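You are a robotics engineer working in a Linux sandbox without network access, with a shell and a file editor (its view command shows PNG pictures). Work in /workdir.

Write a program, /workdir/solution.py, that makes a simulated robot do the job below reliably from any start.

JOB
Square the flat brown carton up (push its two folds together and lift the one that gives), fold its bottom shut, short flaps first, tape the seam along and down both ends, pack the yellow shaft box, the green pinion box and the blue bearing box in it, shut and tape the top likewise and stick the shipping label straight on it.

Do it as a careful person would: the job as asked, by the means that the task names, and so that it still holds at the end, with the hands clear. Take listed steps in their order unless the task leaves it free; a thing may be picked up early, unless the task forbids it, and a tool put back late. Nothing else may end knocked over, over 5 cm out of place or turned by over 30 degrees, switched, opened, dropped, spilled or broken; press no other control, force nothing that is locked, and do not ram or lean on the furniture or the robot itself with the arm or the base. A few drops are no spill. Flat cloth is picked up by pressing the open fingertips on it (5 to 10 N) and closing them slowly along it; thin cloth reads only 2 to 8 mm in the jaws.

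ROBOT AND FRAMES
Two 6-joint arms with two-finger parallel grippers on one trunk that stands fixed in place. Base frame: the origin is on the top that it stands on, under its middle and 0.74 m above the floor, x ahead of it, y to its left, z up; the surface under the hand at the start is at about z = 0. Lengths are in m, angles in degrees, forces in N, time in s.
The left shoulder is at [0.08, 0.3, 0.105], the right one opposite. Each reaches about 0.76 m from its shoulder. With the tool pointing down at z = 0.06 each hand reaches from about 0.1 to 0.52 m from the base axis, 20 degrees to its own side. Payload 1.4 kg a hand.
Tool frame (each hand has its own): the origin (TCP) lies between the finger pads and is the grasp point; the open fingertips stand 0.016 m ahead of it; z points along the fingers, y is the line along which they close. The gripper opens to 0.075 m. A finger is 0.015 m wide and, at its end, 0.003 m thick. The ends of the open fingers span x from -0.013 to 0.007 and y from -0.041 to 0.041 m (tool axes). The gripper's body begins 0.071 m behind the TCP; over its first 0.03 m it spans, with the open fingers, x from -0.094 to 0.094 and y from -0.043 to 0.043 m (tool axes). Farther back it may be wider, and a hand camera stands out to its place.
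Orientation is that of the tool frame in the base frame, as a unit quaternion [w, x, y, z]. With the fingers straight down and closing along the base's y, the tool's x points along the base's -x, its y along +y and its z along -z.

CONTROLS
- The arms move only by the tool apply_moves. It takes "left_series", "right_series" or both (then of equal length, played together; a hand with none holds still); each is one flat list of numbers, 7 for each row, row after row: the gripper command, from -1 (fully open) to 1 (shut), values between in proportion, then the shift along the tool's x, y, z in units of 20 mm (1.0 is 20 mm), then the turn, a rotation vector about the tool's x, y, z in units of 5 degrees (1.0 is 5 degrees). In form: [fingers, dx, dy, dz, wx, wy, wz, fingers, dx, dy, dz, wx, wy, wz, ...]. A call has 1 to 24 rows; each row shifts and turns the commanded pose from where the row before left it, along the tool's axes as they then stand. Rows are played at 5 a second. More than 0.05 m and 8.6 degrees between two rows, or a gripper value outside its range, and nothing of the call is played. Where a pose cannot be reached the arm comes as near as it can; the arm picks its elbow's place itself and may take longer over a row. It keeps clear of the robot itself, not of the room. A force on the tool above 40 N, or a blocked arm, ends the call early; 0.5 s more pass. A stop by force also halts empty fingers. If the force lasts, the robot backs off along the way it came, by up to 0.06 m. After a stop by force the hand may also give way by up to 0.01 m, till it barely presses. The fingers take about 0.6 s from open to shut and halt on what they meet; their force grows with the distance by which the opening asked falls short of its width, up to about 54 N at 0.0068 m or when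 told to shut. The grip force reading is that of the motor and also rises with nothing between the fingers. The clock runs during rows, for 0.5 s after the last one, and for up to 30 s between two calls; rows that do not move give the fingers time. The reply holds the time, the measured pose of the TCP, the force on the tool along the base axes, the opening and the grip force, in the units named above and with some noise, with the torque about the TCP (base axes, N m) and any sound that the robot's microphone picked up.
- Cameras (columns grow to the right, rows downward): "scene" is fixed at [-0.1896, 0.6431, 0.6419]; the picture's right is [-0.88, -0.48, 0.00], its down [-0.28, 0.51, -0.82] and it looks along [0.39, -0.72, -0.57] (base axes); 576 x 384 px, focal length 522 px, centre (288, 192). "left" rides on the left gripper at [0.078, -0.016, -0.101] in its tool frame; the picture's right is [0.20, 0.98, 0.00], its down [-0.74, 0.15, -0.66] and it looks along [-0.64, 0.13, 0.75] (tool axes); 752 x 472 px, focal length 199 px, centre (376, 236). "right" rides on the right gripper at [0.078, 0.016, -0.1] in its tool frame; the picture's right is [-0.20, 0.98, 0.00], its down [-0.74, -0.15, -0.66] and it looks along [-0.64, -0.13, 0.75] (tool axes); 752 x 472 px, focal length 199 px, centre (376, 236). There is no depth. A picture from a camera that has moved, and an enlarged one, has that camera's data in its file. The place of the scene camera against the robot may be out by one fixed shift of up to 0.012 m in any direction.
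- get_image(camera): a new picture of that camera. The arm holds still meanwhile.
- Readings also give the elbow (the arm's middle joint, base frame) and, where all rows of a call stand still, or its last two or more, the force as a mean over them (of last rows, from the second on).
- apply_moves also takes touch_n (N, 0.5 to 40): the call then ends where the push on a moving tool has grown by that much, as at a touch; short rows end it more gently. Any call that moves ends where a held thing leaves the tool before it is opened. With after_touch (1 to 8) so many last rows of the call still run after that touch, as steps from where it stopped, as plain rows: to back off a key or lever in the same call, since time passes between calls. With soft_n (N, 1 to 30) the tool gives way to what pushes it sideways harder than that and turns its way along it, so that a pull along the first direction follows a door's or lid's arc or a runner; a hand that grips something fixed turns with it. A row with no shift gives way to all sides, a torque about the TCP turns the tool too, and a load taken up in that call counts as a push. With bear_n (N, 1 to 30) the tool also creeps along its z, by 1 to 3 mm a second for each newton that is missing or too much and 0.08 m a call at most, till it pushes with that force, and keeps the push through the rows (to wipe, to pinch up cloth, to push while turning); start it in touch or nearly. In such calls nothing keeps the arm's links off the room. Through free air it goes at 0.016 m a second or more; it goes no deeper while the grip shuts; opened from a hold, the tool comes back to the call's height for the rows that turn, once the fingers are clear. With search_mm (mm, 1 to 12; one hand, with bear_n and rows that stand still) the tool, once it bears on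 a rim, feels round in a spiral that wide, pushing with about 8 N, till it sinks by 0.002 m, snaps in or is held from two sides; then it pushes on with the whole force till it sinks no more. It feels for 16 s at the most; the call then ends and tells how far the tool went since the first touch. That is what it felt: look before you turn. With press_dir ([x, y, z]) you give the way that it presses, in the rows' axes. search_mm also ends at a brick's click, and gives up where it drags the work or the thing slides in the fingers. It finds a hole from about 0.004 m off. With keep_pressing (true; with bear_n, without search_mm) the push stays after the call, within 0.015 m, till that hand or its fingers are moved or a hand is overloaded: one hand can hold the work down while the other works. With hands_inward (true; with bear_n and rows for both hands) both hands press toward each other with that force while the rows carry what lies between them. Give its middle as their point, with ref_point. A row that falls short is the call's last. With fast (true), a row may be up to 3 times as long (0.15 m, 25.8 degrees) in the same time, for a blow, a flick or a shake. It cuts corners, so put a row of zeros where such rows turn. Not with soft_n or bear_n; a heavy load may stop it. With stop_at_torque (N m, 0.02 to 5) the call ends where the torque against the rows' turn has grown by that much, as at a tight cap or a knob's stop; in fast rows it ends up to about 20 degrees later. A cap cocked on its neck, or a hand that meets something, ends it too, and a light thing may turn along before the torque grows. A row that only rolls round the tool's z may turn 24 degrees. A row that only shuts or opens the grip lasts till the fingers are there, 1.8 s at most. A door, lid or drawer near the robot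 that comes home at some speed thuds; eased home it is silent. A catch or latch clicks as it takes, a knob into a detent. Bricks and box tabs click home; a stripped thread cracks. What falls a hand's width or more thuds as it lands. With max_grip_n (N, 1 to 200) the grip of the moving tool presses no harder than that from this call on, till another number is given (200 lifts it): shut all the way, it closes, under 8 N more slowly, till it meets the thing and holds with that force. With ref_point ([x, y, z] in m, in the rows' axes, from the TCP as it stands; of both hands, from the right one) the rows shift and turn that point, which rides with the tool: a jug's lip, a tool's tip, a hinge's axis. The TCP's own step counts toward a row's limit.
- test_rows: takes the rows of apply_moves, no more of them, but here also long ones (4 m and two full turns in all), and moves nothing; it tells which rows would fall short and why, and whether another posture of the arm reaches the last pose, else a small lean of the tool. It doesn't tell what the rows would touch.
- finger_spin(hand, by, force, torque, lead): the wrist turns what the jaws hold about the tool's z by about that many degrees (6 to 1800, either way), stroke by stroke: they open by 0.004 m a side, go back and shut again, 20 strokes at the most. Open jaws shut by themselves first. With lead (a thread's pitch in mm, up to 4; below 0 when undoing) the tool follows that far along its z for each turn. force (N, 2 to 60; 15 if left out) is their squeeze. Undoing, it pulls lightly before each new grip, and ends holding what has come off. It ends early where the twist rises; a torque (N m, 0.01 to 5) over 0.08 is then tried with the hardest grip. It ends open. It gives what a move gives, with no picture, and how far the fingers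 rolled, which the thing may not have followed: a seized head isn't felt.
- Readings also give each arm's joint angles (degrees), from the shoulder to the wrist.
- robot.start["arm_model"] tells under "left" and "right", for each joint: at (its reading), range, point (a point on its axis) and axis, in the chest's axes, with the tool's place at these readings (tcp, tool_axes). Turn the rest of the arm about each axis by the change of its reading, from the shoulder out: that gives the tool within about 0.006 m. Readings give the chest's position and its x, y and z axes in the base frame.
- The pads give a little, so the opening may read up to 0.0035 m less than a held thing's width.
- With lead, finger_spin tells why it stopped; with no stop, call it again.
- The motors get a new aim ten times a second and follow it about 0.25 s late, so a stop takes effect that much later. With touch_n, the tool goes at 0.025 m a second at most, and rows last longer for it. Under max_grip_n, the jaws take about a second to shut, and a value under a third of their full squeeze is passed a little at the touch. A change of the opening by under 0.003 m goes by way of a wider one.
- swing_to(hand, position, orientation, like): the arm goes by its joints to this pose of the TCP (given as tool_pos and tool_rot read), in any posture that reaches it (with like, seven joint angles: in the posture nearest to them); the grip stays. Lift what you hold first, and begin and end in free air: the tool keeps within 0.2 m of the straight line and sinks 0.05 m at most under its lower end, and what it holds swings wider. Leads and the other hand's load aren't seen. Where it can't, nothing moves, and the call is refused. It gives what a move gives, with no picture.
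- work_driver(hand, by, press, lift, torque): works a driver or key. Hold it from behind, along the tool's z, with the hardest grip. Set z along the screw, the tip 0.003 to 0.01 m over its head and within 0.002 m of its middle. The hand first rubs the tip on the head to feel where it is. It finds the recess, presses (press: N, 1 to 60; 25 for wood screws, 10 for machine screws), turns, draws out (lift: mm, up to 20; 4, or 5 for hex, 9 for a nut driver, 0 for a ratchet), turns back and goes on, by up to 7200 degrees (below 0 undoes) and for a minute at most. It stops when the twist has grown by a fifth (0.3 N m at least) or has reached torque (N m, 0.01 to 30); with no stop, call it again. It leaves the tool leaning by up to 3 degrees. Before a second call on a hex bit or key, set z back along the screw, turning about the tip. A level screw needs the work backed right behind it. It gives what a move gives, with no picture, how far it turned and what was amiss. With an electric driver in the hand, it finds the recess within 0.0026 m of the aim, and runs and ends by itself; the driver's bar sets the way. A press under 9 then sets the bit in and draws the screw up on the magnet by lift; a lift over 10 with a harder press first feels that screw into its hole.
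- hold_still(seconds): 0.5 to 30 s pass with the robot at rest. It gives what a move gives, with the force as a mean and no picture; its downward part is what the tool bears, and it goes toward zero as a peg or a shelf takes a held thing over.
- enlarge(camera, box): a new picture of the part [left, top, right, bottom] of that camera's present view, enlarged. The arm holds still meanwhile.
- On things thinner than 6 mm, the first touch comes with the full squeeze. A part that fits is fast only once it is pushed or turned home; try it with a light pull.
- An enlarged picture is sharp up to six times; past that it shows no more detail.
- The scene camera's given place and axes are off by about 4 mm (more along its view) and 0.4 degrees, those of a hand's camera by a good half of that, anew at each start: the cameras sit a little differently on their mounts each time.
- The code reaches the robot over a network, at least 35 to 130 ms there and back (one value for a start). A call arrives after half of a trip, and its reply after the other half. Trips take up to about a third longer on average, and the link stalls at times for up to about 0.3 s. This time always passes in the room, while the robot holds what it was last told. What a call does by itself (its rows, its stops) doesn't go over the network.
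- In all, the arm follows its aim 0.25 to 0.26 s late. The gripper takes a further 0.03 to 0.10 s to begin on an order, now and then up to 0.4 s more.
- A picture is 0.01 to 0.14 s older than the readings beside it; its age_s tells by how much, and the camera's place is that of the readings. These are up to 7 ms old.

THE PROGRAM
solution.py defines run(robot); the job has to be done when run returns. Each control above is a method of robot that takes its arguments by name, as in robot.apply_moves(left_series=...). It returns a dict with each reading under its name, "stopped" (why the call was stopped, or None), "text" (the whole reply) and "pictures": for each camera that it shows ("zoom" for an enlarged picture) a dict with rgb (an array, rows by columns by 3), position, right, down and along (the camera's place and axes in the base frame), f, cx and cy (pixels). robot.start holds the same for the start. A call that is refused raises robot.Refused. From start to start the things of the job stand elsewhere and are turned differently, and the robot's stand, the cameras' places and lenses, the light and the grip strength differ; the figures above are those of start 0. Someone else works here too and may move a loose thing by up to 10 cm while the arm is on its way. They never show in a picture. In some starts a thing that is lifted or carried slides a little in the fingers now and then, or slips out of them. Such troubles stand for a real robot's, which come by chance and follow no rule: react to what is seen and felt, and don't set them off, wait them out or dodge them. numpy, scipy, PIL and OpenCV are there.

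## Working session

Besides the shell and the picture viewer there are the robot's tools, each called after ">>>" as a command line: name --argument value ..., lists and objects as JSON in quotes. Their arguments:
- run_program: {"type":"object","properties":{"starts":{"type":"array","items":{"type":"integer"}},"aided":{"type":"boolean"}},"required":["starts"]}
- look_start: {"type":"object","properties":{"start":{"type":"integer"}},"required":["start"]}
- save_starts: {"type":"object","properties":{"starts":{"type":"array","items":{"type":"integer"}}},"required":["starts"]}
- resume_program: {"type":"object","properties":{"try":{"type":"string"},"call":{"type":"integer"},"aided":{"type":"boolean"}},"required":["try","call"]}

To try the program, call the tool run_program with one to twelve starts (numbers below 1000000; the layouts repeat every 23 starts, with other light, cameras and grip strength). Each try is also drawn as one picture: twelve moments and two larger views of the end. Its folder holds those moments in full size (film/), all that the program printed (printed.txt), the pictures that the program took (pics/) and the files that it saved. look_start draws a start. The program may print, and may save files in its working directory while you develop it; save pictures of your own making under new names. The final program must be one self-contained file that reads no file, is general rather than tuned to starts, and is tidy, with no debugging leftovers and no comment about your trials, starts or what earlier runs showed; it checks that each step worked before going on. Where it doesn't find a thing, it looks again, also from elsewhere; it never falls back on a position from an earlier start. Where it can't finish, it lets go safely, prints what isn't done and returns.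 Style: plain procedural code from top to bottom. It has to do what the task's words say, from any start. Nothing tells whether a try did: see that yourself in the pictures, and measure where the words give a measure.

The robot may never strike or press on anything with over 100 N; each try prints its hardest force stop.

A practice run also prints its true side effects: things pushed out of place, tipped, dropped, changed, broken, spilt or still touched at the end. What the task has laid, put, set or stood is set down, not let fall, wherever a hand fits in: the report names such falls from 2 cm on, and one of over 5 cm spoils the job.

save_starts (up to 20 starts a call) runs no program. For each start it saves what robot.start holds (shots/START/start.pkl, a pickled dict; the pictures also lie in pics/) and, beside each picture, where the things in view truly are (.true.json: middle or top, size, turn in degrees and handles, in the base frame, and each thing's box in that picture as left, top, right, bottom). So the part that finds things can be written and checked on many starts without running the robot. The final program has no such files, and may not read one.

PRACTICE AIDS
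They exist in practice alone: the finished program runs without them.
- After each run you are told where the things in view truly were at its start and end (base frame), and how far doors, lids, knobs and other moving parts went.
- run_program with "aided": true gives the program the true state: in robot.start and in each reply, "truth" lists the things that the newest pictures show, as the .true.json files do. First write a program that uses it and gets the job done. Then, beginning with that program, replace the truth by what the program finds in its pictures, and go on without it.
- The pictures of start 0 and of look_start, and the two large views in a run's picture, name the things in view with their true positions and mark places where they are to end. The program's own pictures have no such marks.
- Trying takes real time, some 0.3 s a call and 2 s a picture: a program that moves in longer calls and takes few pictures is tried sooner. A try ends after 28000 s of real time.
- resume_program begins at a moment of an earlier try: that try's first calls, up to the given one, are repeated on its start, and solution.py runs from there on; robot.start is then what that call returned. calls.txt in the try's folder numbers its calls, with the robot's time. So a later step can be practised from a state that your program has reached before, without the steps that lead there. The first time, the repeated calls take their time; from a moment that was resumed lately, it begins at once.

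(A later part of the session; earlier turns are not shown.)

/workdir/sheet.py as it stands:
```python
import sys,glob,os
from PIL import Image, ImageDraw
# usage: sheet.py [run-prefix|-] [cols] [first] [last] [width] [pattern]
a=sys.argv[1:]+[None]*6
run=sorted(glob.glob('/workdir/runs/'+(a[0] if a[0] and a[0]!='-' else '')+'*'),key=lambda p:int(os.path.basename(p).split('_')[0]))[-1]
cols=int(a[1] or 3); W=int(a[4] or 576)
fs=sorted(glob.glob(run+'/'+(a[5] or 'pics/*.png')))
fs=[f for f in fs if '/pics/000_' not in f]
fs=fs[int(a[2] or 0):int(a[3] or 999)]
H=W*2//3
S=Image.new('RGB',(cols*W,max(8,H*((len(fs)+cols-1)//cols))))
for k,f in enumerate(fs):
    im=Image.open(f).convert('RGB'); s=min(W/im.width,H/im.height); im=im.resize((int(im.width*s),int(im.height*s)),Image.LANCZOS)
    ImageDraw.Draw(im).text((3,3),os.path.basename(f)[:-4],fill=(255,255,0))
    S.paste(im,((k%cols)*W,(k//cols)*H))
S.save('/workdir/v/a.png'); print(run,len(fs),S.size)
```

>>> run_program --starts '[5,7,11,12,14,0,2,4,13,19]' --aided true

```text
start 5: the program ran to its end; ended at 64 s after 67 calls; force stops 0; side effects: none; picture: runs/058_start5/film.png
truly, at the start (base frame, m): flat brown carton middle [0.316, 0.24, 0.002], turned 101.0 degrees; yellow shaft box middle [0.191, 0.015, 0.017], turned -5.0 degrees; flat brown carton inside top [0.359, 0.249, 0.089], turned 101.0 degrees; green pinion box middle [0.181, -0.083, 0.015], turned -57.0 degrees; blue bearing box middle [0.326, -0.017, 0.01], turned 109.0 degrees; shipping label middle [0.085, 0.606, 0.075], turned 89.0 degrees; flat brown carton front bottom flap middle [0.408, 0.258, 0.002], turned to 0.0 degrees (shut 90.0, open 0.0); flat brown carton left bottom flap middle [0.411, 0.223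, 0.009], turned to 0.0 degrees (shut 90.0, open 0.0); flat brown carton left wall middle [0.322, 0.206, 0.009], turned to 2.0 degrees (shut 90.0, open 0.0); flat brown carton back bottom flap middle [0.374, 0.425, 0.012], turned to 0.0 degrees (shut 90.0, open 0.0); flat brown carton back wall middle [0.282, 0.407, 0.012], turned to 178.0 degrees (shut 90.0, open 0.0); flat brown carton front top flap middle [0.224, 0.222, 0.002], turned to 0.0 degrees (shut 90.0, open 0.0); flat brown carton left top flap middle [0.234, 0.188, 0.009], turned to 0.0 degrees (shut 90.0, open 0.0); flat brown carton back top flap middle [0.19, 0.388, 0.012], turned to 0.0 degrees (shut 90.0, open 0.0); red tape gun middle [0.264, 0.67, 0.029], turned -90.0 degrees
truly, at the end (base frame, m): flat brown carton middle [0.316, 0.24, 0.002], turned 101.0 degrees; yellow shaft box middle [0.191, 0.015, 0.017], turned -5.0 degrees; flat brown carton inside top [0.359, 0.249, 0.089], turned 101.0 degrees; green pinion box middle [0.181, -0.083, 0.015], turned -57.0 degrees; blue bearing box middle [0.326, -0.017, 0.01], turned 109.0 degrees; shipping label middle [0.085, 0.606, 0.075], turned 89.0 degrees; flat brown carton back wall middle [0.282, 0.407, 0.012], turned to 178.0 degrees (shut 90.0, open 0.0); flat brown carton back bottom flap middle [0.374, 0.425, 0.012], turned to 0.0 degrees (shut 90.0, open 0.0); flat brown carton left wall middle [0.322, 0.206, 0.009], turned to 2.0 degrees (shut 90.0, open 0.0); flat brown carton front bottom flap middle [0.408, 0.258, 0.002], turned to 0.0 degrees (shut 90.0, open 0.0); flat brown carton back top flap middle [0.19, 0.388, 0.012], turned to 0.0 degrees (shut 90.0, open 0.0); flat brown carton left bottom flap middle [0.411, 0.223, 0.009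], turned to 0.0 degrees (shut 90.0, open 0.0); flat brown carton front top flap middle [0.224, 0.222, 0.002], turned to 0.0 degrees (shut 90.0, open 0.0); flat brown carton left top flap middle [0.234, 0.188, 0.009], turned to 0.0 degrees (shut 90.0, open 0.0); red tape gun middle [0.264, 0.67, 0.029], turned -90.0 degrees
truly, parts that move: flat brown carton front bottom flap turns from 90 (shut) to 0 (open) degrees: 0 at the start, 0 to 0 on the way, 0 at the end; flat brown carton left bottom flap turns from 90 (shut) to 0 (open) degrees: 0 at the start, 0 to 0 on the way, 0 at the end; flat brown carton left wall turns from 90 (shut) to 0 (open) degrees: 2 at the start, 2 to 2 on the way, 2 at the end; flat brown carton back bottom flap turns from 90 (shut) to 0 (open) degrees: 0 at the start, 0 to 0 on the way, 0 at the end; flat brown carton back wall turns from 90 (shut) to 0 (open) degrees: 178 at the start, 178 to 178 on the way, 178 at the end; flat brown carton front top flap turns from 90 (shut) to 0 (open) degrees: 0 at the start, 0 to 0 on the way, 0 at the end; flat brown carton left top flap turns from 90 (shut) to 0 (open) degrees: 0 at the start, 0 to 0 on the way, 0 at the end; flat brown carton back top flap turns from 90 (shut) to 0 (open) degrees: 0 at the start, 0 to 0 on the way, 0 at the end

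start 7: the program ran to its end; ended at 61 s after 67 calls; force stops 0; side effects: none; picture: runs/058_start7/film.png
truly, at the start (base frame, m): flat brown carton middle [0.235, 0.205, 0.002], turned 90.0 degrees; yellow shaft box middle [0.212, -0.026, 0.017], turned -76.0 degrees; flat brown carton inside top [0.28, 0.205, 0.089], turned 90.0 degrees; green pinion box middle [0.277, -0.183, 0.015], turned 127.0 degrees; blue bearing box middle [0.177, -0.158, 0.01], turned -85.0 degrees; shipping label middle [0.092, 0.6, 0.075], turned 90.0 degrees; flat brown carton back bottom flap middle [0.329, 0.375, 0.012], turned to 0.0 degrees (shut 90.0, open 0.0); flat brown carton front bottom flap middle [0.329, 0.205, 0.002], turned to 0.0 degrees (shut 90.0, open 0.0); flat brown carton left bottom flap middle [0.325, 0.17, 0.009], turned to 0.0 degrees (shut 90.0, open 0.0); flat brown carton back wall middle [0.235, 0.375, 0.012], turned to 178.0 degrees (shut 90.0, open 0.0); flat brown carton left wall middle [0.235, 0.17, 0.009], turned to 2.0 degrees (shut 90.0, open 0.0); flat brown carton back top flap middle [0.141, 0.375, 0.012], turned to 0.0 degrees (shut 90.0, open 0.0); flat brown carton front top flap middle [0.141, 0.205, 0.002], turned to 0.0 degrees (shut 90.0, open 0.0); flat brown carton left top flap middle [0.145, 0.17, 0.009], turned to 0.0 degrees (shut 90.0, open 0.0); red tape gun middle [0.28, 0.686, 0.029], turned -82.0 degrees
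truly, at the end (base frame, m): flat brown carton middle [0.235, 0.205, 0.002], turned 90.0 degrees; yellow shaft box middle [0.212, -0.026, 0.017], turned -76.0 degrees; flat brown carton inside top [0.28, 0.205, 0.089], turned 90.0 degrees; green pinion box middle [0.277, -0.183, 0.015], turned 127.0 degrees; blue bearing box middle [0.177, -0.158, 0.01], turned -85.0 degrees; shipping label middle [0.092, 0.6, 0.075], turned 90.0 degrees; flat brown carton back bottom flap middle [0.329, 0.375, 0.012], turned to 0.0 degrees (shut 90.0, open 0.0); flat brown carton back wall middle [0.235, 0.375, 0.012], turned to 178.0 degrees (shut 90.0, open 0.0); flat brown carton front bottom flap middle [0.329, 0.205, 0.002], turned to 0.0 degrees (shut 90.0, open 0.0); flat brown carton left bottom flap middle [0.325, 0.17, 0.009], turned to 0.0 degrees (shut 90.0, open 0.0); flat brown carton left wall middle [0.235, 0.17, 0.009], turned to 2.0 degrees (shut 90.0, open 0.0); flat brown carton back top flap middle [0.141, 0.375, 0.012], turned to 0.0 degrees (shut 90.0, open 0.0); flat brown carton front top flap middle [0.141, 0.205, 0.002], turned to 0.0 degrees (shut 90.0, open 0.0); flat brown carton left top flap middle [0.145, 0.17, 0.009], turned to 0.0 degrees (shut 90.0, open 0.0); red tape gun middle [0.28, 0.686, 0.029], turned -82.0 degrees
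truly, parts that move: flat brown carton back bottom flap turns from 90 (shut) to 0 (open) degrees: 0 at the start, 0 to 0 on the way, 0 at the end; flat brown carton front bottom flap turns from 90 (shut) to 0 (open) degrees: 0 at the start, 0 to 0 on the way, 0 at the end; flat brown carton left bottom flap turns from 90 (shut) to 0 (open) degrees: 0 at the start, 0 to 0 on the way, 0 at the end; flat brown carton back wall turns from 90 (shut) to 0 (open) degrees: 178 at the start, 178 to 178 on the way, 178 at the end; flat brown carton left wall turns from 90 (shut) to 0 (open) degrees: 2 at the start, 2 to 2 on the way, 2 at the end; flat brown carton back top flap turns from 90 (shut) to 0 (open) degrees: 0 at the start, 0 to 0 on the way, 0 at the end; flat brown carton front top flap turns from 90 (shut) to 0 (open) degrees: 0 at the start, 0 to 0 on the way, 0 at the end; flat brown carton left top flap turns from 90 (shut) to 0 (open) degrees: 0 at the start, 0 to 0 on the way, 0 at the end

start 11: the program ran to its end; ended at 61 s after 67 calls; force stops 0; side effects: none; picture: runs/058_start11/film.png
truly, at the start (base frame, m): yellow shaft box middle [0.23, -0.067, 0.017], turned 133.0 degrees; flat brown carton inside top [0.23, 0.155, 0.089], turned 90.0 degrees; green pinion box middle [0.283, -0.255, 0.015], turned -67.0 degrees; blue bearing box middle [0.162, -0.211, 0.01], turned 132.0 degrees; shipping label middle [0.042, 0.55, 0.075], turned 90.0 degrees; flat brown carton back bottom flap middle [0.279, 0.325, 0.012], turned to 0.0 degrees (shut 90.0, open 0.0); flat brown carton front bottom flap middle [0.279, 0.155, 0.002], turned to 0.0 degrees (shut 90.0, open 0.0); flat brown carton back wall middle [0.185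, 0.325, 0.012], turned to 178.0 degrees (shut 90.0, open 0.0); flat brown carton left bottom flap middle [0.275, 0.12, 0.009], turned to 0.0 degrees (shut 90.0, open 0.0); flat brown carton left wall middle [0.185, 0.12, 0.009], turned to 2.0 degrees (shut 90.0, open 0.0); flat brown carton back top flap middle [0.091, 0.325, 0.012], turned to 0.0 degrees (shut 90.0, open 0.0); flat brown carton front top flap middle [0.091, 0.155, 0.002], turned to 0.0 degrees (shut 90.0, open 0.0); flat brown carton left top flap middle [0.095, 0.12, 0.009], turned to 0.0 degrees (shut 90.0, open 0.0); red tape gun middle [0.23, 0.636, 0.029], turned -82.0 degrees
truly, at the end (base frame, m): flat brown carton middle [0.185, 0.155, 0.002], turned 90.0 degrees; yellow shaft box middle [0.23, -0.067, 0.017], turned 133.0 degrees; flat brown carton inside top [0.23, 0.155, 0.089], turned 90.0 degrees; green pinion box middle [0.283, -0.255, 0.015], turned -67.0 degrees; blue bearing box middle [0.162, -0.211, 0.01], turned 132.0 degrees; shipping label middle [0.042, 0.55, 0.075], turned 90.0 degrees; flat brown carton back bottom flap middle [0.279, 0.325, 0.012], turned to 0.0 degrees (shut 90.0, open 0.0); flat brown carton back wall middle [0.185, 0.325, 0.012], turned to 178.0 degrees (shut 90.0, open 0.0); flat brown carton front bottom flap middle [0.279, 0.155, 0.002], turned to 0.0 degrees (shut 90.0, open 0.0); flat brown carton left bottom flap middle [0.275, 0.12, 0.009], turned to 0.0 degrees (shut 90.0, open 0.0); flat brown carton back top flap middle [0.091, 0.325, 0.012], turned to 0.0 degrees (shut 90.0, open 0.0); flat brown carton left wall middle [0.185, 0.12, 0.009], turned to 2.0 degrees (shut 90.0, open 0.0); red tape gun middle [0.23, 0.636, 0.029], turned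 -82.0 degrees; flat brown carton front top flap middle [0.091, 0.155, 0.002], turned to 0.0 degrees (shut 90.0, open 0.0); flat brown carton left top flap middle [0.095, 0.12, 0.009], turned to 0.0 degrees (shut 90.0, open 0.0)
truly, parts that move: flat brown carton back bottom flap turns from 90 (shut) to 0 (open) degrees: 0 at the start, 0 to 0 on the way, 0 at the end; flat brown carton front bottom flap turns from 90 (shut) to 0 (open) degrees: 0 at the start, 0 to 0 on the way, 0 at the end; flat brown carton back wall turns from 90 (shut) to 0 (open) degrees: 178 at the start, 178 to 178 on the way, 178 at the end; flat brown carton left bottom flap turns from 90 (shut) to 0 (open) degrees: 0 at the start, 0 to 0 on the way, 0 at the end; flat brown carton left wall turns from 90 (shut) to 0 (open) degrees: 2 at the start, 2 to 2 on the way, 2 at the end; flat brown carton back top flap turns from 90 (shut) to 0 (open) degrees: 0 at the start, 0 to 0 on the way, 0 at the end; flat brown carton front top flap turns from 90 (shut) to 0 (open) degrees: 0 at the start, 0 to 0 on the way, 0 at the end; flat brown carton left top flap turns from 90 (shut) to 0 (open) degrees: 0 at the start, 0 to 0 on the way, 0 at the end

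start 12: the program ran to its end; ended at 65 s after 67 calls; force stops 0; side effects: none; picture: runs/058_start12/film.png
truly, at the start (base frame, m): yellow shaft box middle [0.287, 0.074, 0.017], turned 4.0 degrees; flat brown carton inside top [0.167, -0.148, 0.089], turned -107.0 degrees; green pinion box middle [0.115, 0.106, 0.015], turned -97.0 degrees; blue bearing box middle [0.237, 0.246, 0.01], turned -160.0 degrees; shipping label middle [0.309, -0.507, 0.075], turned -126.0 degrees; flat brown carton back top flap middle [0.251, -0.35, 0.012], turned to 0.0 degrees (shut 90.0, open 0.0); flat brown carton front top flap middle [0.299, -0.188, 0.002], turned to 0.0 degrees (shut 90.0, open 0.0); flat brown carton back wall middle [0.161, -0.324, 0.012], turned to 178.0 degrees (shut 90.0, open 0.0); flat brown carton left top flap middle [0.306, -0.153, 0.009], turned to 0.0 degrees (shut 90.0, open 0.0); leaflet middle [0.478, -0.202, 0.133], turned -87.0 degrees; flat brown carton left wall middle [0.22, -0.127, 0.009], turned to 2.0 degrees (shut 90.0, open 0.0); label feeder middle [0.336, -0.526, 0.038], turned -126.0 degrees; flat brown carton back bottom flap middle [0.071, -0.297, 0.012], turned to 0.0 degrees (shut 90.0, open 0.0); flat brown carton front bottom flap middle [0.12, -0.134, 0.002], turned to 0.0 degrees (shut 90.0, open 0.0); flat brown carton left bottom flap middle [0.133, -0.101, 0.009], turned to 0.0 degrees (shut 90.0, open 0.0); red tape gun middle [0.131, -0.615, 0.029], turned 103.0 degrees
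truly, at the end (base frame, m): flat brown carton middle [0.21, -0.161, 0.002], turned -107.0 degrees; yellow shaft box middle [0.287, 0.074, 0.017], turned 4.0 degrees; flat brown carton inside top [0.167, -0.148, 0.089], turned -107.0 degrees; green pinion box middle [0.115, 0.106, 0.015], turned -97.0 degrees; shipping label middle [0.309, -0.507, 0.075], turned -126.0 degrees; flat brown carton back top flap middle [0.251, -0.35, 0.012], turned to 0.0 degrees (shut 90.0, open 0.0); leaflet middle [0.478, -0.202, 0.133], turned -87.0 degrees; flat brown carton back wall middle [0.161, -0.324, 0.012], turned to 178.0 degrees (shut 90.0, open 0.0); flat brown carton front top flap middle [0.299, -0.188, 0.002], turned to 0.0 degrees (shut 90.0, open 0.0); label feeder middle [0.336, -0.526, 0.038], turned -126.0 degrees; flat brown carton left top flap middle [0.306, -0.153, 0.009], turned to 0.0 degrees (shut 90.0, open 0.0); flat brown carton left wall middle [0.22, -0.127, 0.009], turned to 2.0 degrees (shut 90.0, open 0.0); flat brown carton back bottom flap middle [0.071, -0.297, 0.012], turned to 0.0 degrees (shut 90.0, open 0.0); flat brown carton front bottom flap middle [0.12, -0.134, 0.002], turned to 0.0 degrees (shut 90.0, open 0.0); flat brown carton left bottom flap middle [0.133, -0.101, 0.009], turned to 0.0 degrees (shut 90.0, open 0.0); red tape gun middle [0.131, -0.615, 0.029], turned 103.0 degrees
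truly, parts that move: flat brown carton back top flap turns from 90 (shut) to 0 (open) degrees: 0 at the start, 0 to 0 on the way, 0 at the end; flat brown carton front top flap turns from 90 (shut) to 0 (open) degrees: 0 at the start, 0 to 0 on the way, 0 at the end; flat brown carton back wall turns from 90 (shut) to 0 (open) degrees: 178 at the start, 178 to 178 on the way, 178 at the end; flat brown carton left top flap turns from 90 (shut) to 0 (open) degrees: 0 at the start, 0 to 0 on the way, 0 at the end; flat brown carton left wall turns from 90 (shut) to 0 (open) degrees: 2 at the start, 2 to 2 on the way, 2 at the end; flat brown carton back bottom flap turns from 90 (shut) to 0 (open) degrees: 0 at the start, 0 to 0 on the way, 0 at the end; flat brown carton front bottom flap turns from 90 (shut) to 0 (open) degrees: 0 at the start, 0 to 0 on the way, 0 at the end; flat brown carton left bottom flap turns from 90 (shut) to 0 (open) degrees: 0 at the start, 0 to 0 on the way, 0 at the end

start 14: the program ran to its end; ended at 61 s after 67 calls; force stops 0; side effects: none; picture: runs/058_start14/film.png
truly, at the start (base frame, m): yellow shaft box middle [0.157, -0.061, 0.017], turned -165.0 degrees; flat brown carton inside top [0.23, 0.155, 0.089], turned 90.0 degrees; green pinion box middle [0.156, -0.228, 0.015], turned -81.0 degrees; blue bearing box middle [0.285, -0.07, 0.01], turned 96.0 degrees; shipping label middle [0.042, 0.55, 0.075], turned 90.0 degrees; flat brown carton back bottom flap middle [0.279, 0.325, 0.012], turned to 0.0 degrees (shut 90.0, open 0.0); flat brown carton front bottom flap middle [0.279, 0.155, 0.002], turned to 0.0 degrees (shut 90.0, open 0.0); flat brown carton back wall middle [0.185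, 0.325, 0.012], turned to 178.0 degrees (shut 90.0, open 0.0); flat brown carton left bottom flap middle [0.275, 0.12, 0.009], turned to 0.0 degrees (shut 90.0, open 0.0); flat brown carton left wall middle [0.185, 0.12, 0.009], turned to 2.0 degrees (shut 90.0, open 0.0); flat brown carton back top flap middle [0.091, 0.325, 0.012], turned to 0.0 degrees (shut 90.0, open 0.0); flat brown carton front top flap middle [0.091, 0.155, 0.002], turned to 0.0 degrees (shut 90.0, open 0.0); red tape gun middle [0.23, 0.636, 0.029], turned -82.0 degrees; flat brown carton left top flap middle [0.095, 0.12, 0.009], turned to 0.0 degrees (shut 90.0, open 0.0)
truly, at the end (base frame, m): flat brown carton middle [0.185, 0.155, 0.002], turned 90.0 degrees; yellow shaft box middle [0.157, -0.061, 0.017], turned -165.0 degrees; flat brown carton inside top [0.23, 0.155, 0.089], turned 90.0 degrees; green pinion box middle [0.156, -0.228, 0.015], turned -81.0 degrees; blue bearing box middle [0.285, -0.07, 0.01], turned 96.0 degrees; shipping label middle [0.042, 0.55, 0.075], turned 90.0 degrees; flat brown carton back bottom flap middle [0.279, 0.325, 0.012], turned to 0.0 degrees (shut 90.0, open 0.0); flat brown carton back wall middle [0.185, 0.325, 0.012], turned to 178.0 degrees (shut 90.0, open 0.0); flat brown carton front bottom flap middle [0.279, 0.155, 0.002], turned to 0.0 degrees (shut 90.0, open 0.0); flat brown carton left bottom flap middle [0.275, 0.12, 0.009], turned to 0.0 degrees (shut 90.0, open 0.0); flat brown carton back top flap middle [0.091, 0.325, 0.012], turned to 0.0 degrees (shut 90.0, open 0.0); flat brown carton left wall middle [0.185, 0.12, 0.009], turned to 2.0 degrees (shut 90.0, open 0.0); red tape gun middle [0.23, 0.636, 0.029], turned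 -82.0 degrees; flat brown carton front top flap middle [0.091, 0.155, 0.002], turned to 0.0 degrees (shut 90.0, open 0.0); flat brown carton left top flap middle [0.095, 0.12, 0.009], turned to 0.0 degrees (shut 90.0, open 0.0); label feeder middle [0.009, 0.55, 0.038], turned 90.0 degrees
truly, parts that move: flat brown carton back bottom flap turns from 90 (shut) to 0 (open) degrees: 0 at the start, 0 to 0 on the way, 0 at the end; flat brown carton front bottom flap turns from 90 (shut) to 0 (open) degrees: 0 at the start, 0 to 0 on the way, 0 at the end; flat brown carton back wall turns from 90 (shut) to 0 (open) degrees: 178 at the start, 178 to 178 on the way, 178 at the end; flat brown carton left bottom flap turns from 90 (shut) to 0 (open) degrees: 0 at the start, 0 to 0 on the way, 0 at the end; flat brown carton left wall turns from 90 (shut) to 0 (open) degrees: 2 at the start, 2 to 2 on the way, 2 at the end; flat brown carton back top flap turns from 90 (shut) to 0 (open) degrees: 0 at the start, 0 to 0 on the way, 0 at the end; flat brown carton front top flap turns from 90 (shut) to 0 (open) degrees: 0 at the start, 0 to 0 on the way, 0 at the end; flat brown carton left top flap turns from 90 (shut) to 0 (open) degrees: 0 at the start, 0 to 0 on the way, 0 at the end

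start 0: the program ran to its end; ended at 61 s after 67 calls; force stops 0; side effects: none; picture: runs/058_start0/film.png
truly, at the start (base frame, m): flat brown carton middle [0.122, -0.063, 0.002], turned -94.0 degrees; yellow shaft box middle [0.245, 0.159, 0.017], turned -124.0 degrees; flat brown carton inside top [0.078, -0.059, 0.089], turned -94.0 degrees; green pinion box middle [0.118, 0.117, 0.015], turned 154.0 degrees; blue bearing box middle [0.033, 0.128, 0.01], turned 166.0 degrees; shipping label middle [0.223, -0.472, 0.075], turned -99.0 degrees; label feeder middle [0.256, -0.477, 0.038], turned -99.0 degrees; red tape gun middle [0.067, -0.528, 0.029], turned 86.0 degrees; flat brown carton right top flap middle [0.196, -0.274, 0.005], turned to -0.0 degrees (shut 90.0, open 0.0); flat brown carton back top flap middle [0.203, -0.239, 0.012], turned to 0.0 degrees (shut 90.0, open 0.0); flat brown carton right wall middle [0.107, -0.267, 0.005], turned to 2.0 degrees (shut 90.0, open 0.0); flat brown carton back wall middle [0.109, -0.232, 0.012], turned to 178.0 degrees (shut 90.0, open 0.0); flat brown carton back bottom flap middle [0.016, -0.225, 0.012], turned to 0.0 degrees (shut 90.0, open 0.0); leaflet middle [0.387, -0.154, 0.133], turned -94.0 degrees; flat brown carton left top flap middle [0.215, -0.035, 0.009], turned to 0.0 degrees (shut 90.0, open 0.0); flat brown carton front top flap middle [0.216, -0.07, 0.002], turned to 0.0 degrees (shut 90.0, open 0.0)
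truly, at the end (base frame, m): yellow shaft box middle [0.245, 0.159, 0.017], turned -124.0 degrees; flat brown carton inside top [0.078, -0.059, 0.089], turned -94.0 degrees; blue bearing box middle [0.033, 0.128, 0.01], turned 166.0 degrees; shipping label middle [0.223, -0.472, 0.075], turned -99.0 degrees; leaflet middle [0.387, -0.154, 0.133], turned -94.0 degrees; label feeder middle [0.256, -0.477, 0.038], turned -99.0 degrees; flat brown carton back top flap middle [0.203, -0.239, 0.012], turned to 0.0 degrees (shut 90.0, open 0.0); flat brown carton back wall middle [0.109, -0.232, 0.012], turned to 178.0 degrees (shut 90.0, open 0.0); flat brown carton front top flap middle [0.216, -0.07, 0.002], turned to 0.0 degrees (shut 90.0, open 0.0); red tape gun middle [0.067, -0.528, 0.029], turned 86.0 degrees; flat brown carton left top flap middle [0.215, -0.035, 0.009], turned to 0.0 degrees (shut 90.0, open 0.0); flat brown carton back bottom flap middle [0.016, -0.225, 0.012], turned to 0.0 degrees (shut 90.0, open 0.0); flat brown carton left wall middle [0.125, -0.028, 0.009], turned to 2.0 degrees (shut 90.0, open 0.0)
truly, parts that move: flat brown carton right top flap turns from 90 (shut) to 0 (open) degrees: -0 at the start, -0 to -0 on the way, -0 at the end; flat brown carton back top flap turns from 90 (shut) to 0 (open) degrees: 0 at the start, 0 to 0 on the way, 0 at the end; flat brown carton right wall turns from 90 (shut) to 0 (open) degrees: 2 at the start, 2 to 2 on the way, 2 at the end; flat brown carton back wall turns from 90 (shut) to 0 (open) degrees: 178 at the start, 178 to 178 on the way, 178 at the end; flat brown carton back bottom flap turns from 90 (shut) to 0 (open) degrees: 0 at the start, 0 to 0 on the way, 0 at the end; flat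 brown carton left top flap turns from 90 (shut) to 0 (open) degrees: 0 at the start, 0 to 0 on the way, 0 at the end; flat brown carton front top flap turns from 90 (shut) to 0 (open) degrees: 0 at the start, 0 to 0 on the way, 0 at the end; flat brown carton left wall turns from 90 (shut) to 0 (open) degrees: 2 at the start, 2 to 2 on the way, 2 at the end

start 2: the program ran to its end; ended at 64 s after 67 calls; force stops 0; side effects: none; picture: runs/058_start2/film.png
truly, at the start (base frame, m): yellow shaft box middle [0.253, 0.248, 0.017], turned -156.0 degrees; flat brown carton inside top [0.114, -0.049, 0.089], turned -111.0 degrees; green pinion box middle [0.158, 0.142, 0.015], turned 144.0 degrees; blue bearing box middle [0.04, 0.132, 0.01], turned -79.0 degrees; shipping label middle [0.323, -0.422, 0.075], turned -115.0 degrees; label feeder middle [0.353, -0.436, 0.038], turned -115.0 degrees; red tape gun middle [0.159, -0.549, 0.029], turned 83.0 degrees; flat brown carton right top flap middle [0.167, -0.288, 0.005], turned to -0.0 degrees (shut 90.0, open 0.0); flat brown carton back top flap middle [0.183, -0.257, 0.012], turned to 0.0 degrees (shut 90.0, open 0.0); leaflet middle [0.419, -0.103, 0.133], turned -104.0 degrees; flat brown carton right wall middle [0.083, -0.257, 0.005], turned to 2.0 degrees (shut 90.0, open 0.0); flat brown carton back wall middle [0.095, -0.223, 0.012], turned to 178.0 degrees (shut 90.0, open 0.0); flat brown carton front top flap middle [0.243, -0.098, 0.002], turned to 0.0 degrees (shut 90.0, open 0.0); flat brown carton left top flap middle [0.252, -0.064, 0.009], turned to 0.0 degrees (shut 90.0, open 0.0); flat brown carton left wall middle [0.168, -0.032, 0.009], turned to 2.0 degrees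 (shut 90.0, open 0.0); flat brown carton right bottom flap middle [-0.001, -0.224, 0.005], turned to -0.0 degrees (shut 90.0, open 0.0)
truly, at the end (base frame, m): yellow shaft box middle [0.253, 0.248, 0.017], turned -156.0 degrees; flat brown carton inside top [0.114, -0.049, 0.089], turned -111.0 degrees; green pinion box middle [0.158, 0.142, 0.015], turned 144.0 degrees; blue bearing box middle [0.04, 0.132, 0.01], turned -79.0 degrees; shipping label middle [0.323, -0.422, 0.075], turned -115.0 degrees; label feeder middle [0.353, -0.436, 0.038], turned -115.0 degrees; flat brown carton back top flap middle [0.183, -0.257, 0.012], turned to 0.0 degrees (shut 90.0, open 0.0); flat brown carton right top flap middle [0.167, -0.288, 0.005], turned to -0.0 degrees (shut 90.0, open 0.0); leaflet middle [0.419, -0.103, 0.133], turned -104.0 degrees; red tape gun middle [0.159, -0.549, 0.029], turned 83.0 degrees; flat brown carton back wall middle [0.095, -0.223, 0.012], turned to 178.0 degrees (shut 90.0, open 0.0); flat brown carton right wall middle [0.083, -0.257, 0.005], turned to 2.0 degrees (shut 90.0, open 0.0); flat brown carton front top flap middle [0.243, -0.098, 0.002], turned to 0.0 degrees (shut 90.0, open 0.0); flat brown carton left top flap middle [0.252, -0.064, 0.009], turned to 0.0 degrees (shut 90.0, open 0.0); flat brown carton left wall middle [0.168, -0.032, 0.009], turned to 2.0 degrees (shut 90.0, open 0.0); flat brown carton back bottom flap middle [0.008, -0.19, 0.012], turned to 0.0 degrees (shut 90.0, open 0.0)
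truly, parts that move: flat brown carton right top flap turns from 90 (shut) to 0 (open) degrees: -0 at the start, -0 to -0 on the way, -0 at the end; flat brown carton back top flap turns from 90 (shut) to 0 (open) degrees: 0 at the start, 0 to 0 on the way, 0 at the end; flat brown carton right wall turns from 90 (shut) to 0 (open) degrees: 2 at the start, 2 to 2 on the way, 2 at the end; flat brown carton back wall turns from 90 (shut) to 0 (open) degrees: 178 at the start, 178 to 178 on the way, 178 at the end; flat brown carton front top flap turns from 90 (shut) to 0 (open) degrees: 0 at the start, 0 to 0 on the way, 0 at the end; flat brown carton left top flap turns from 90 (shut) to 0 (open) degrees: 0 at the start, 0 to 0 on the way, 0 at the end; flat brown carton left wall turns from 90 (shut) to 0 (open) degrees: 2 at the start, 2 to 2 on the way, 2 at the end; flat brown carton right bottom flap turns from 90 (shut) to 0 (open) degrees: -0 at the start, -0 to -0 on the way, -0 at the end

start 4: the program ran to its end; ended at 62 s after 67 calls; force stops 0; side effects: none; picture: runs/058_start4/film.png
truly, at the start (base frame, m): flat brown carton middle [0.184, 0.192, 0.002], turned 97.0 degrees; yellow shaft box middle [0.103, -0.1, 0.017], turned -80.0 degrees; flat brown carton inside top [0.229, 0.198, 0.089], turned 97.0 degrees; blue bearing box middle [0.215, -0.051, 0.01], turned 134.0 degrees; shipping label middle [0.001, 0.66, 0.075], turned 103.0 degrees; flat brown carton front bottom flap middle [0.277, 0.204, 0.002], turned to 0.0 degrees (shut 90.0, open 0.0); flat brown carton back bottom flap middle [0.255, 0.372, 0.012], turned to 0.0 degrees (shut 90.0, open 0.0); flat brown carton left bottom flap middle [0.278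, 0.169, 0.009], turned to 0.0 degrees (shut 90.0, open 0.0); flat brown carton back wall middle [0.162, 0.36, 0.012], turned to 178.0 degrees (shut 90.0, open 0.0); flat brown carton left wall middle [0.189, 0.157, 0.009], turned to 2.0 degrees (shut 90.0, open 0.0); flat brown carton front top flap middle [0.091, 0.18, 0.002], turned to 0.0 degrees (shut 90.0, open 0.0); flat brown carton back top flap middle [0.069, 0.348, 0.012], turned to 0.0 degrees (shut 90.0, open 0.0); flat brown carton left top flap middle [0.1, 0.145, 0.009], turned to 0.0 degrees (shut 90.0, open 0.0)
truly, at the end (base frame, m): flat brown carton middle [0.184, 0.192, 0.002], turned 97.0 degrees; yellow shaft box middle [0.103, -0.1, 0.017], turned -80.0 degrees; flat brown carton inside top [0.229, 0.198, 0.089], turned 97.0 degrees; green pinion box middle [0.255, -0.172, 0.015], turned 33.0 degrees; blue bearing box middle [0.215, -0.051, 0.01], turned 134.0 degrees; shipping label middle [0.001, 0.66, 0.075], turned 103.0 degrees; flat brown carton back bottom flap middle [0.255, 0.372, 0.012], turned to 0.0 degrees (shut 90.0, open 0.0); flat brown carton front bottom flap middle [0.277, 0.204, 0.002], turned to 0.0 degrees (shut 90.0, open 0.0); flat brown carton back wall middle [0.162, 0.36, 0.012], turned to 178.0 degrees (shut 90.0, open 0.0); flat brown carton left bottom flap middle [0.278, 0.169, 0.009], turned to 0.0 degrees (shut 90.0, open 0.0); flat brown carton left wall middle [0.189, 0.157, 0.009], turned to 2.0 degrees (shut 90.0, open 0.0); flat brown carton back top flap middle [0.069, 0.348, 0.012], turned to 0.0 degrees (shut 90.0, open 0.0); flat brown carton front top flap middle [0.091, 0.18, 0.002], turned to 0.0 degrees (shut 90.0, open 0.0); flat brown carton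 left top flap middle [0.1, 0.145, 0.009], turned to 0.0 degrees (shut 90.0, open 0.0)
truly, parts that move: flat brown carton front bottom flap turns from 90 (shut) to 0 (open) degrees: 0 at the start, 0 to 0 on the way, 0 at the end; flat brown carton back bottom flap turns from 90 (shut) to 0 (open) degrees: 0 at the start, 0 to 0 on the way, 0 at the end; flat brown carton left bottom flap turns from 90 (shut) to 0 (open) degrees: 0 at the start, 0 to 0 on the way, 0 at the end; flat brown carton back wall turns from 90 (shut) to 0 (open) degrees: 178 at the start, 178 to 178 on the way, 178 at the end; flat brown carton left wall turns from 90 (shut) to 0 (open) degrees: 2 at the start, 2 to 2 on the way, 2 at the end; flat brown carton front top flap turns from 90 (shut) to 0 (open) degrees: 0 at the start, 0 to 0 on the way, 0 at the end; flat brown carton back top flap turns from 90 (shut) to 0 (open) degrees: 0 at the start, 0 to 0 on the way, 0 at the end; flat brown carton left top flap turns from 90 (shut) to 0 (open) degrees: 0 at the start, 0 to 0 on the way, 0 at the end

start 13: the program ran to its end; ended at 64 s after 67 calls; force stops 0; side effects: none; picture: runs/058_start13/film.png
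truly, at the start (base frame, m): yellow shaft box middle [0.288, -0.213, 0.017], turned 74.0 degrees; flat brown carton inside top [0.23, 0.155, 0.089], turned 90.0 degrees; green pinion box middle [0.194, -0.046, 0.015], turned 143.0 degrees; blue bearing box middle [0.135, -0.189, 0.01], turned -52.0 degrees; shipping label middle [0.042, 0.55, 0.075], turned 90.0 degrees; flat brown carton back bottom flap middle [0.279, 0.325, 0.012], turned to 0.0 degrees (shut 90.0, open 0.0); flat brown carton front bottom flap middle [0.279, 0.155, 0.002], turned to 0.0 degrees (shut 90.0, open 0.0); flat brown carton back wall middle [0.185, 0.325, 0.012], turned to 178.0 degrees (shut 90.0, open 0.0); flat brown carton left bottom flap middle [0.275, 0.12, 0.009], turned to 0.0 degrees (shut 90.0, open 0.0); flat brown carton left wall middle [0.185, 0.12, 0.009], turned to 2.0 degrees (shut 90.0, open 0.0); flat brown carton back top flap middle [0.091, 0.325, 0.012], turned to 0.0 degrees (shut 90.0, open 0.0); flat brown carton front top flap middle [0.091, 0.155, 0.002], turned to 0.0 degrees (shut 90.0, open 0.0); red tape gun middle [0.23, 0.636, 0.029], turned -82.0 degrees; flat brown carton left top flap middle [0.095, 0.12, 0.009], turned to 0.0 degrees (shut 90.0, open 0.0)
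truly, at the end (base frame, m): flat brown carton middle [0.185, 0.155, 0.002], turned 90.0 degrees; yellow shaft box middle [0.288, -0.213, 0.017], turned 74.0 degrees; flat brown carton inside top [0.23, 0.155, 0.089], turned 90.0 degrees; green pinion box middle [0.194, -0.046, 0.015], turned 143.0 degrees; blue bearing box middle [0.135, -0.189, 0.01], turned -52.0 degrees; shipping label middle [0.042, 0.55, 0.075], turned 90.0 degrees; flat brown carton back bottom flap middle [0.279, 0.325, 0.012], turned to 0.0 degrees (shut 90.0, open 0.0); flat brown carton back wall middle [0.185, 0.325, 0.012], turned to 178.0 degrees (shut 90.0, open 0.0); flat brown carton front bottom flap middle [0.279, 0.155, 0.002], turned to 0.0 degrees (shut 90.0, open 0.0); flat brown carton left bottom flap middle [0.275, 0.12, 0.009], turned to 0.0 degrees (shut 90.0, open 0.0); flat brown carton back top flap middle [0.091, 0.325, 0.012], turned to 0.0 degrees (shut 90.0, open 0.0); flat brown carton left wall middle [0.185, 0.12, 0.009], turned to 2.0 degrees (shut 90.0, open 0.0); red tape gun middle [0.23, 0.636, 0.029], turned -82.0 degrees; flat brown carton front top flap middle [0.091, 0.155, 0.002], turned to 0.0 degrees (shut 90.0, open 0.0); flat brown carton left top flap middle [0.095, 0.12, 0.009], turned to 0.0 degrees (shut 90.0, open 0.0)
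truly, parts that move: flat brown carton back bottom flap turns from 90 (shut) to 0 (open) degrees: 0 at the start, 0 to 0 on the way, 0 at the end; flat brown carton front bottom flap turns from 90 (shut) to 0 (open) degrees: 0 at the start, 0 to 0 on the way, 0 at the end; flat brown carton back wall turns from 90 (shut) to 0 (open) degrees: 178 at the start, 178 to 178 on the way, 178 at the end; flat brown carton left bottom flap turns from 90 (shut) to 0 (open) degrees: 0 at the start, 0 to 0 on the way, 0 at the end; flat brown carton left wall turns from 90 (shut) to 0 (open) degrees: 2 at the start, 2 to 2 on the way, 2 at the end; flat brown carton back top flap turns from 90 (shut) to 0 (open) degrees: 0 at the start, 0 to 0 on the way, 0 at the end; flat brown carton front top flap turns from 90 (shut) to 0 (open) degrees: 0 at the start, 0 to 0 on the way, 0 at the end; flat brown carton left top flap turns from 90 (shut) to 0 (open) degrees: 0 at the start, 0 to 0 on the way, 0 at the end

start 19: the program ran to its end; ended at 62 s after 67 calls; force stops 0; side effects: none; picture: runs/058_start19/film.png
truly, at the start (base frame, m): yellow shaft box middle [0.195, -0.24, 0.017], turned -66.0 degrees; flat brown carton inside top [0.28, 0.105, 0.089], turned 90.0 degrees; green pinion box middle [0.312, -0.3, 0.015], turned 25.0 degrees; shipping label middle [0.092, 0.5, 0.075], turned 90.0 degrees; flat brown carton back bottom flap middle [0.329, 0.275, 0.012], turned to 0.0 degrees (shut 90.0, open 0.0); flat brown carton back wall middle [0.235, 0.275, 0.012], turned to 178.0 degrees (shut 90.0, open 0.0); flat brown carton front bottom flap middle [0.329, 0.105, 0.002], turned to 0.0 degrees (shut 90.0, open 0.0); flat brown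 carton left bottom flap middle [0.325, 0.07, 0.009], turned to 0.0 degrees (shut 90.0, open 0.0); flat brown carton back top flap middle [0.141, 0.275, 0.012], turned to 0.0 degrees (shut 90.0, open 0.0); flat brown carton left wall middle [0.235, 0.07, 0.009], turned to 2.0 degrees (shut 90.0, open 0.0); red tape gun middle [0.28, 0.586, 0.029], turned -82.0 degrees; flat brown carton left top flap middle [0.145, 0.07, 0.009], turned to 0.0 degrees (shut 90.0, open 0.0); label feeder middle [0.059, 0.5, 0.038], turned 90.0 degrees
truly, at the end (base frame, m): flat brown carton middle [0.235, 0.105, 0.002], turned 90.0 degrees; yellow shaft box middle [0.195, -0.24, 0.017], turned -66.0 degrees; flat brown carton inside top [0.28, 0.105, 0.089], turned 90.0 degrees; green pinion box middle [0.312, -0.3, 0.015], turned 25.0 degrees; blue bearing box middle [0.252, -0.08, 0.01], turned -102.0 degrees; shipping label middle [0.092, 0.5, 0.075], turned 90.0 degrees; flat brown carton back bottom flap middle [0.329, 0.275, 0.012], turned to 0.0 degrees (shut 90.0, open 0.0); flat brown carton back wall middle [0.235, 0.275, 0.012], turned to 178.0 degrees (shut 90.0, open 0.0); flat brown carton back top flap middle [0.141, 0.275, 0.012], turned to 0.0 degrees (shut 90.0, open 0.0); red tape gun middle [0.28, 0.586, 0.029], turned -82.0 degrees; flat brown carton front bottom flap middle [0.329, 0.105, 0.002], turned to 0.0 degrees (shut 90.0, open 0.0); flat brown carton left bottom flap middle [0.325, 0.07, 0.009], turned to 0.0 degrees (shut 90.0, open 0.0); flat brown carton left wall middle [0.235, 0.07, 0.009], turned to 2.0 degrees (shut 90.0, open 0.0); flat brown carton front top flap middle [0.141, 0.105, 0.002], turned to 0.0 degrees (shut 90.0, open 0.0); label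 feeder middle [0.059, 0.5, 0.038], turned 90.0 degrees; flat brown carton left top flap middle [0.145, 0.07, 0.009], turned to 0.0 degrees (shut 90.0, open 0.0)
truly, parts that move: flat brown carton back bottom flap turns from 90 (shut) to 0 (open) degrees: 0 at the start, 0 to 0 on the way, 0 at the end; flat brown carton back wall turns from 90 (shut) to 0 (open) degrees: 178 at the start, 178 to 178 on the way, 178 at the end; flat brown carton front bottom flap turns from 90 (shut) to 0 (open) degrees: 0 at the start, 0 to 0 on the way, 0 at the end; flat brown carton left bottom flap turns from 90 (shut) to 0 (open) degrees: 0 at the start, 0 to 0 on the way, 0 at the end; flat brown carton back top flap turns from 90 (shut) to 0 (open) degrees: 0 at the start, 0 to 0 on the way, 0 at the end; flat brown carton left wall turns from 90 (shut) to 0 (open) degrees: 2 at the start, 2 to 2 on the way, 2 at the end; flat brown carton left top flap turns from 90 (shut) to 0 (open) degrees: 0 at the start, 0 to 0 on the way, 0 at the end; flat brown carton right bottom flap turns from 90 (shut) to 0 (open) degrees: -0 at the start, -0 to -0 on the way, -0 at the end
```

```bash
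cd /workdir; cat runs/058*/log.txt | grep -v "== call" | cut -c1-200 | head; python3 sheet.py 058_start5 5 0 20 320
```

```text
/workdir/runs/058_start5 20 (1600, 852)
```

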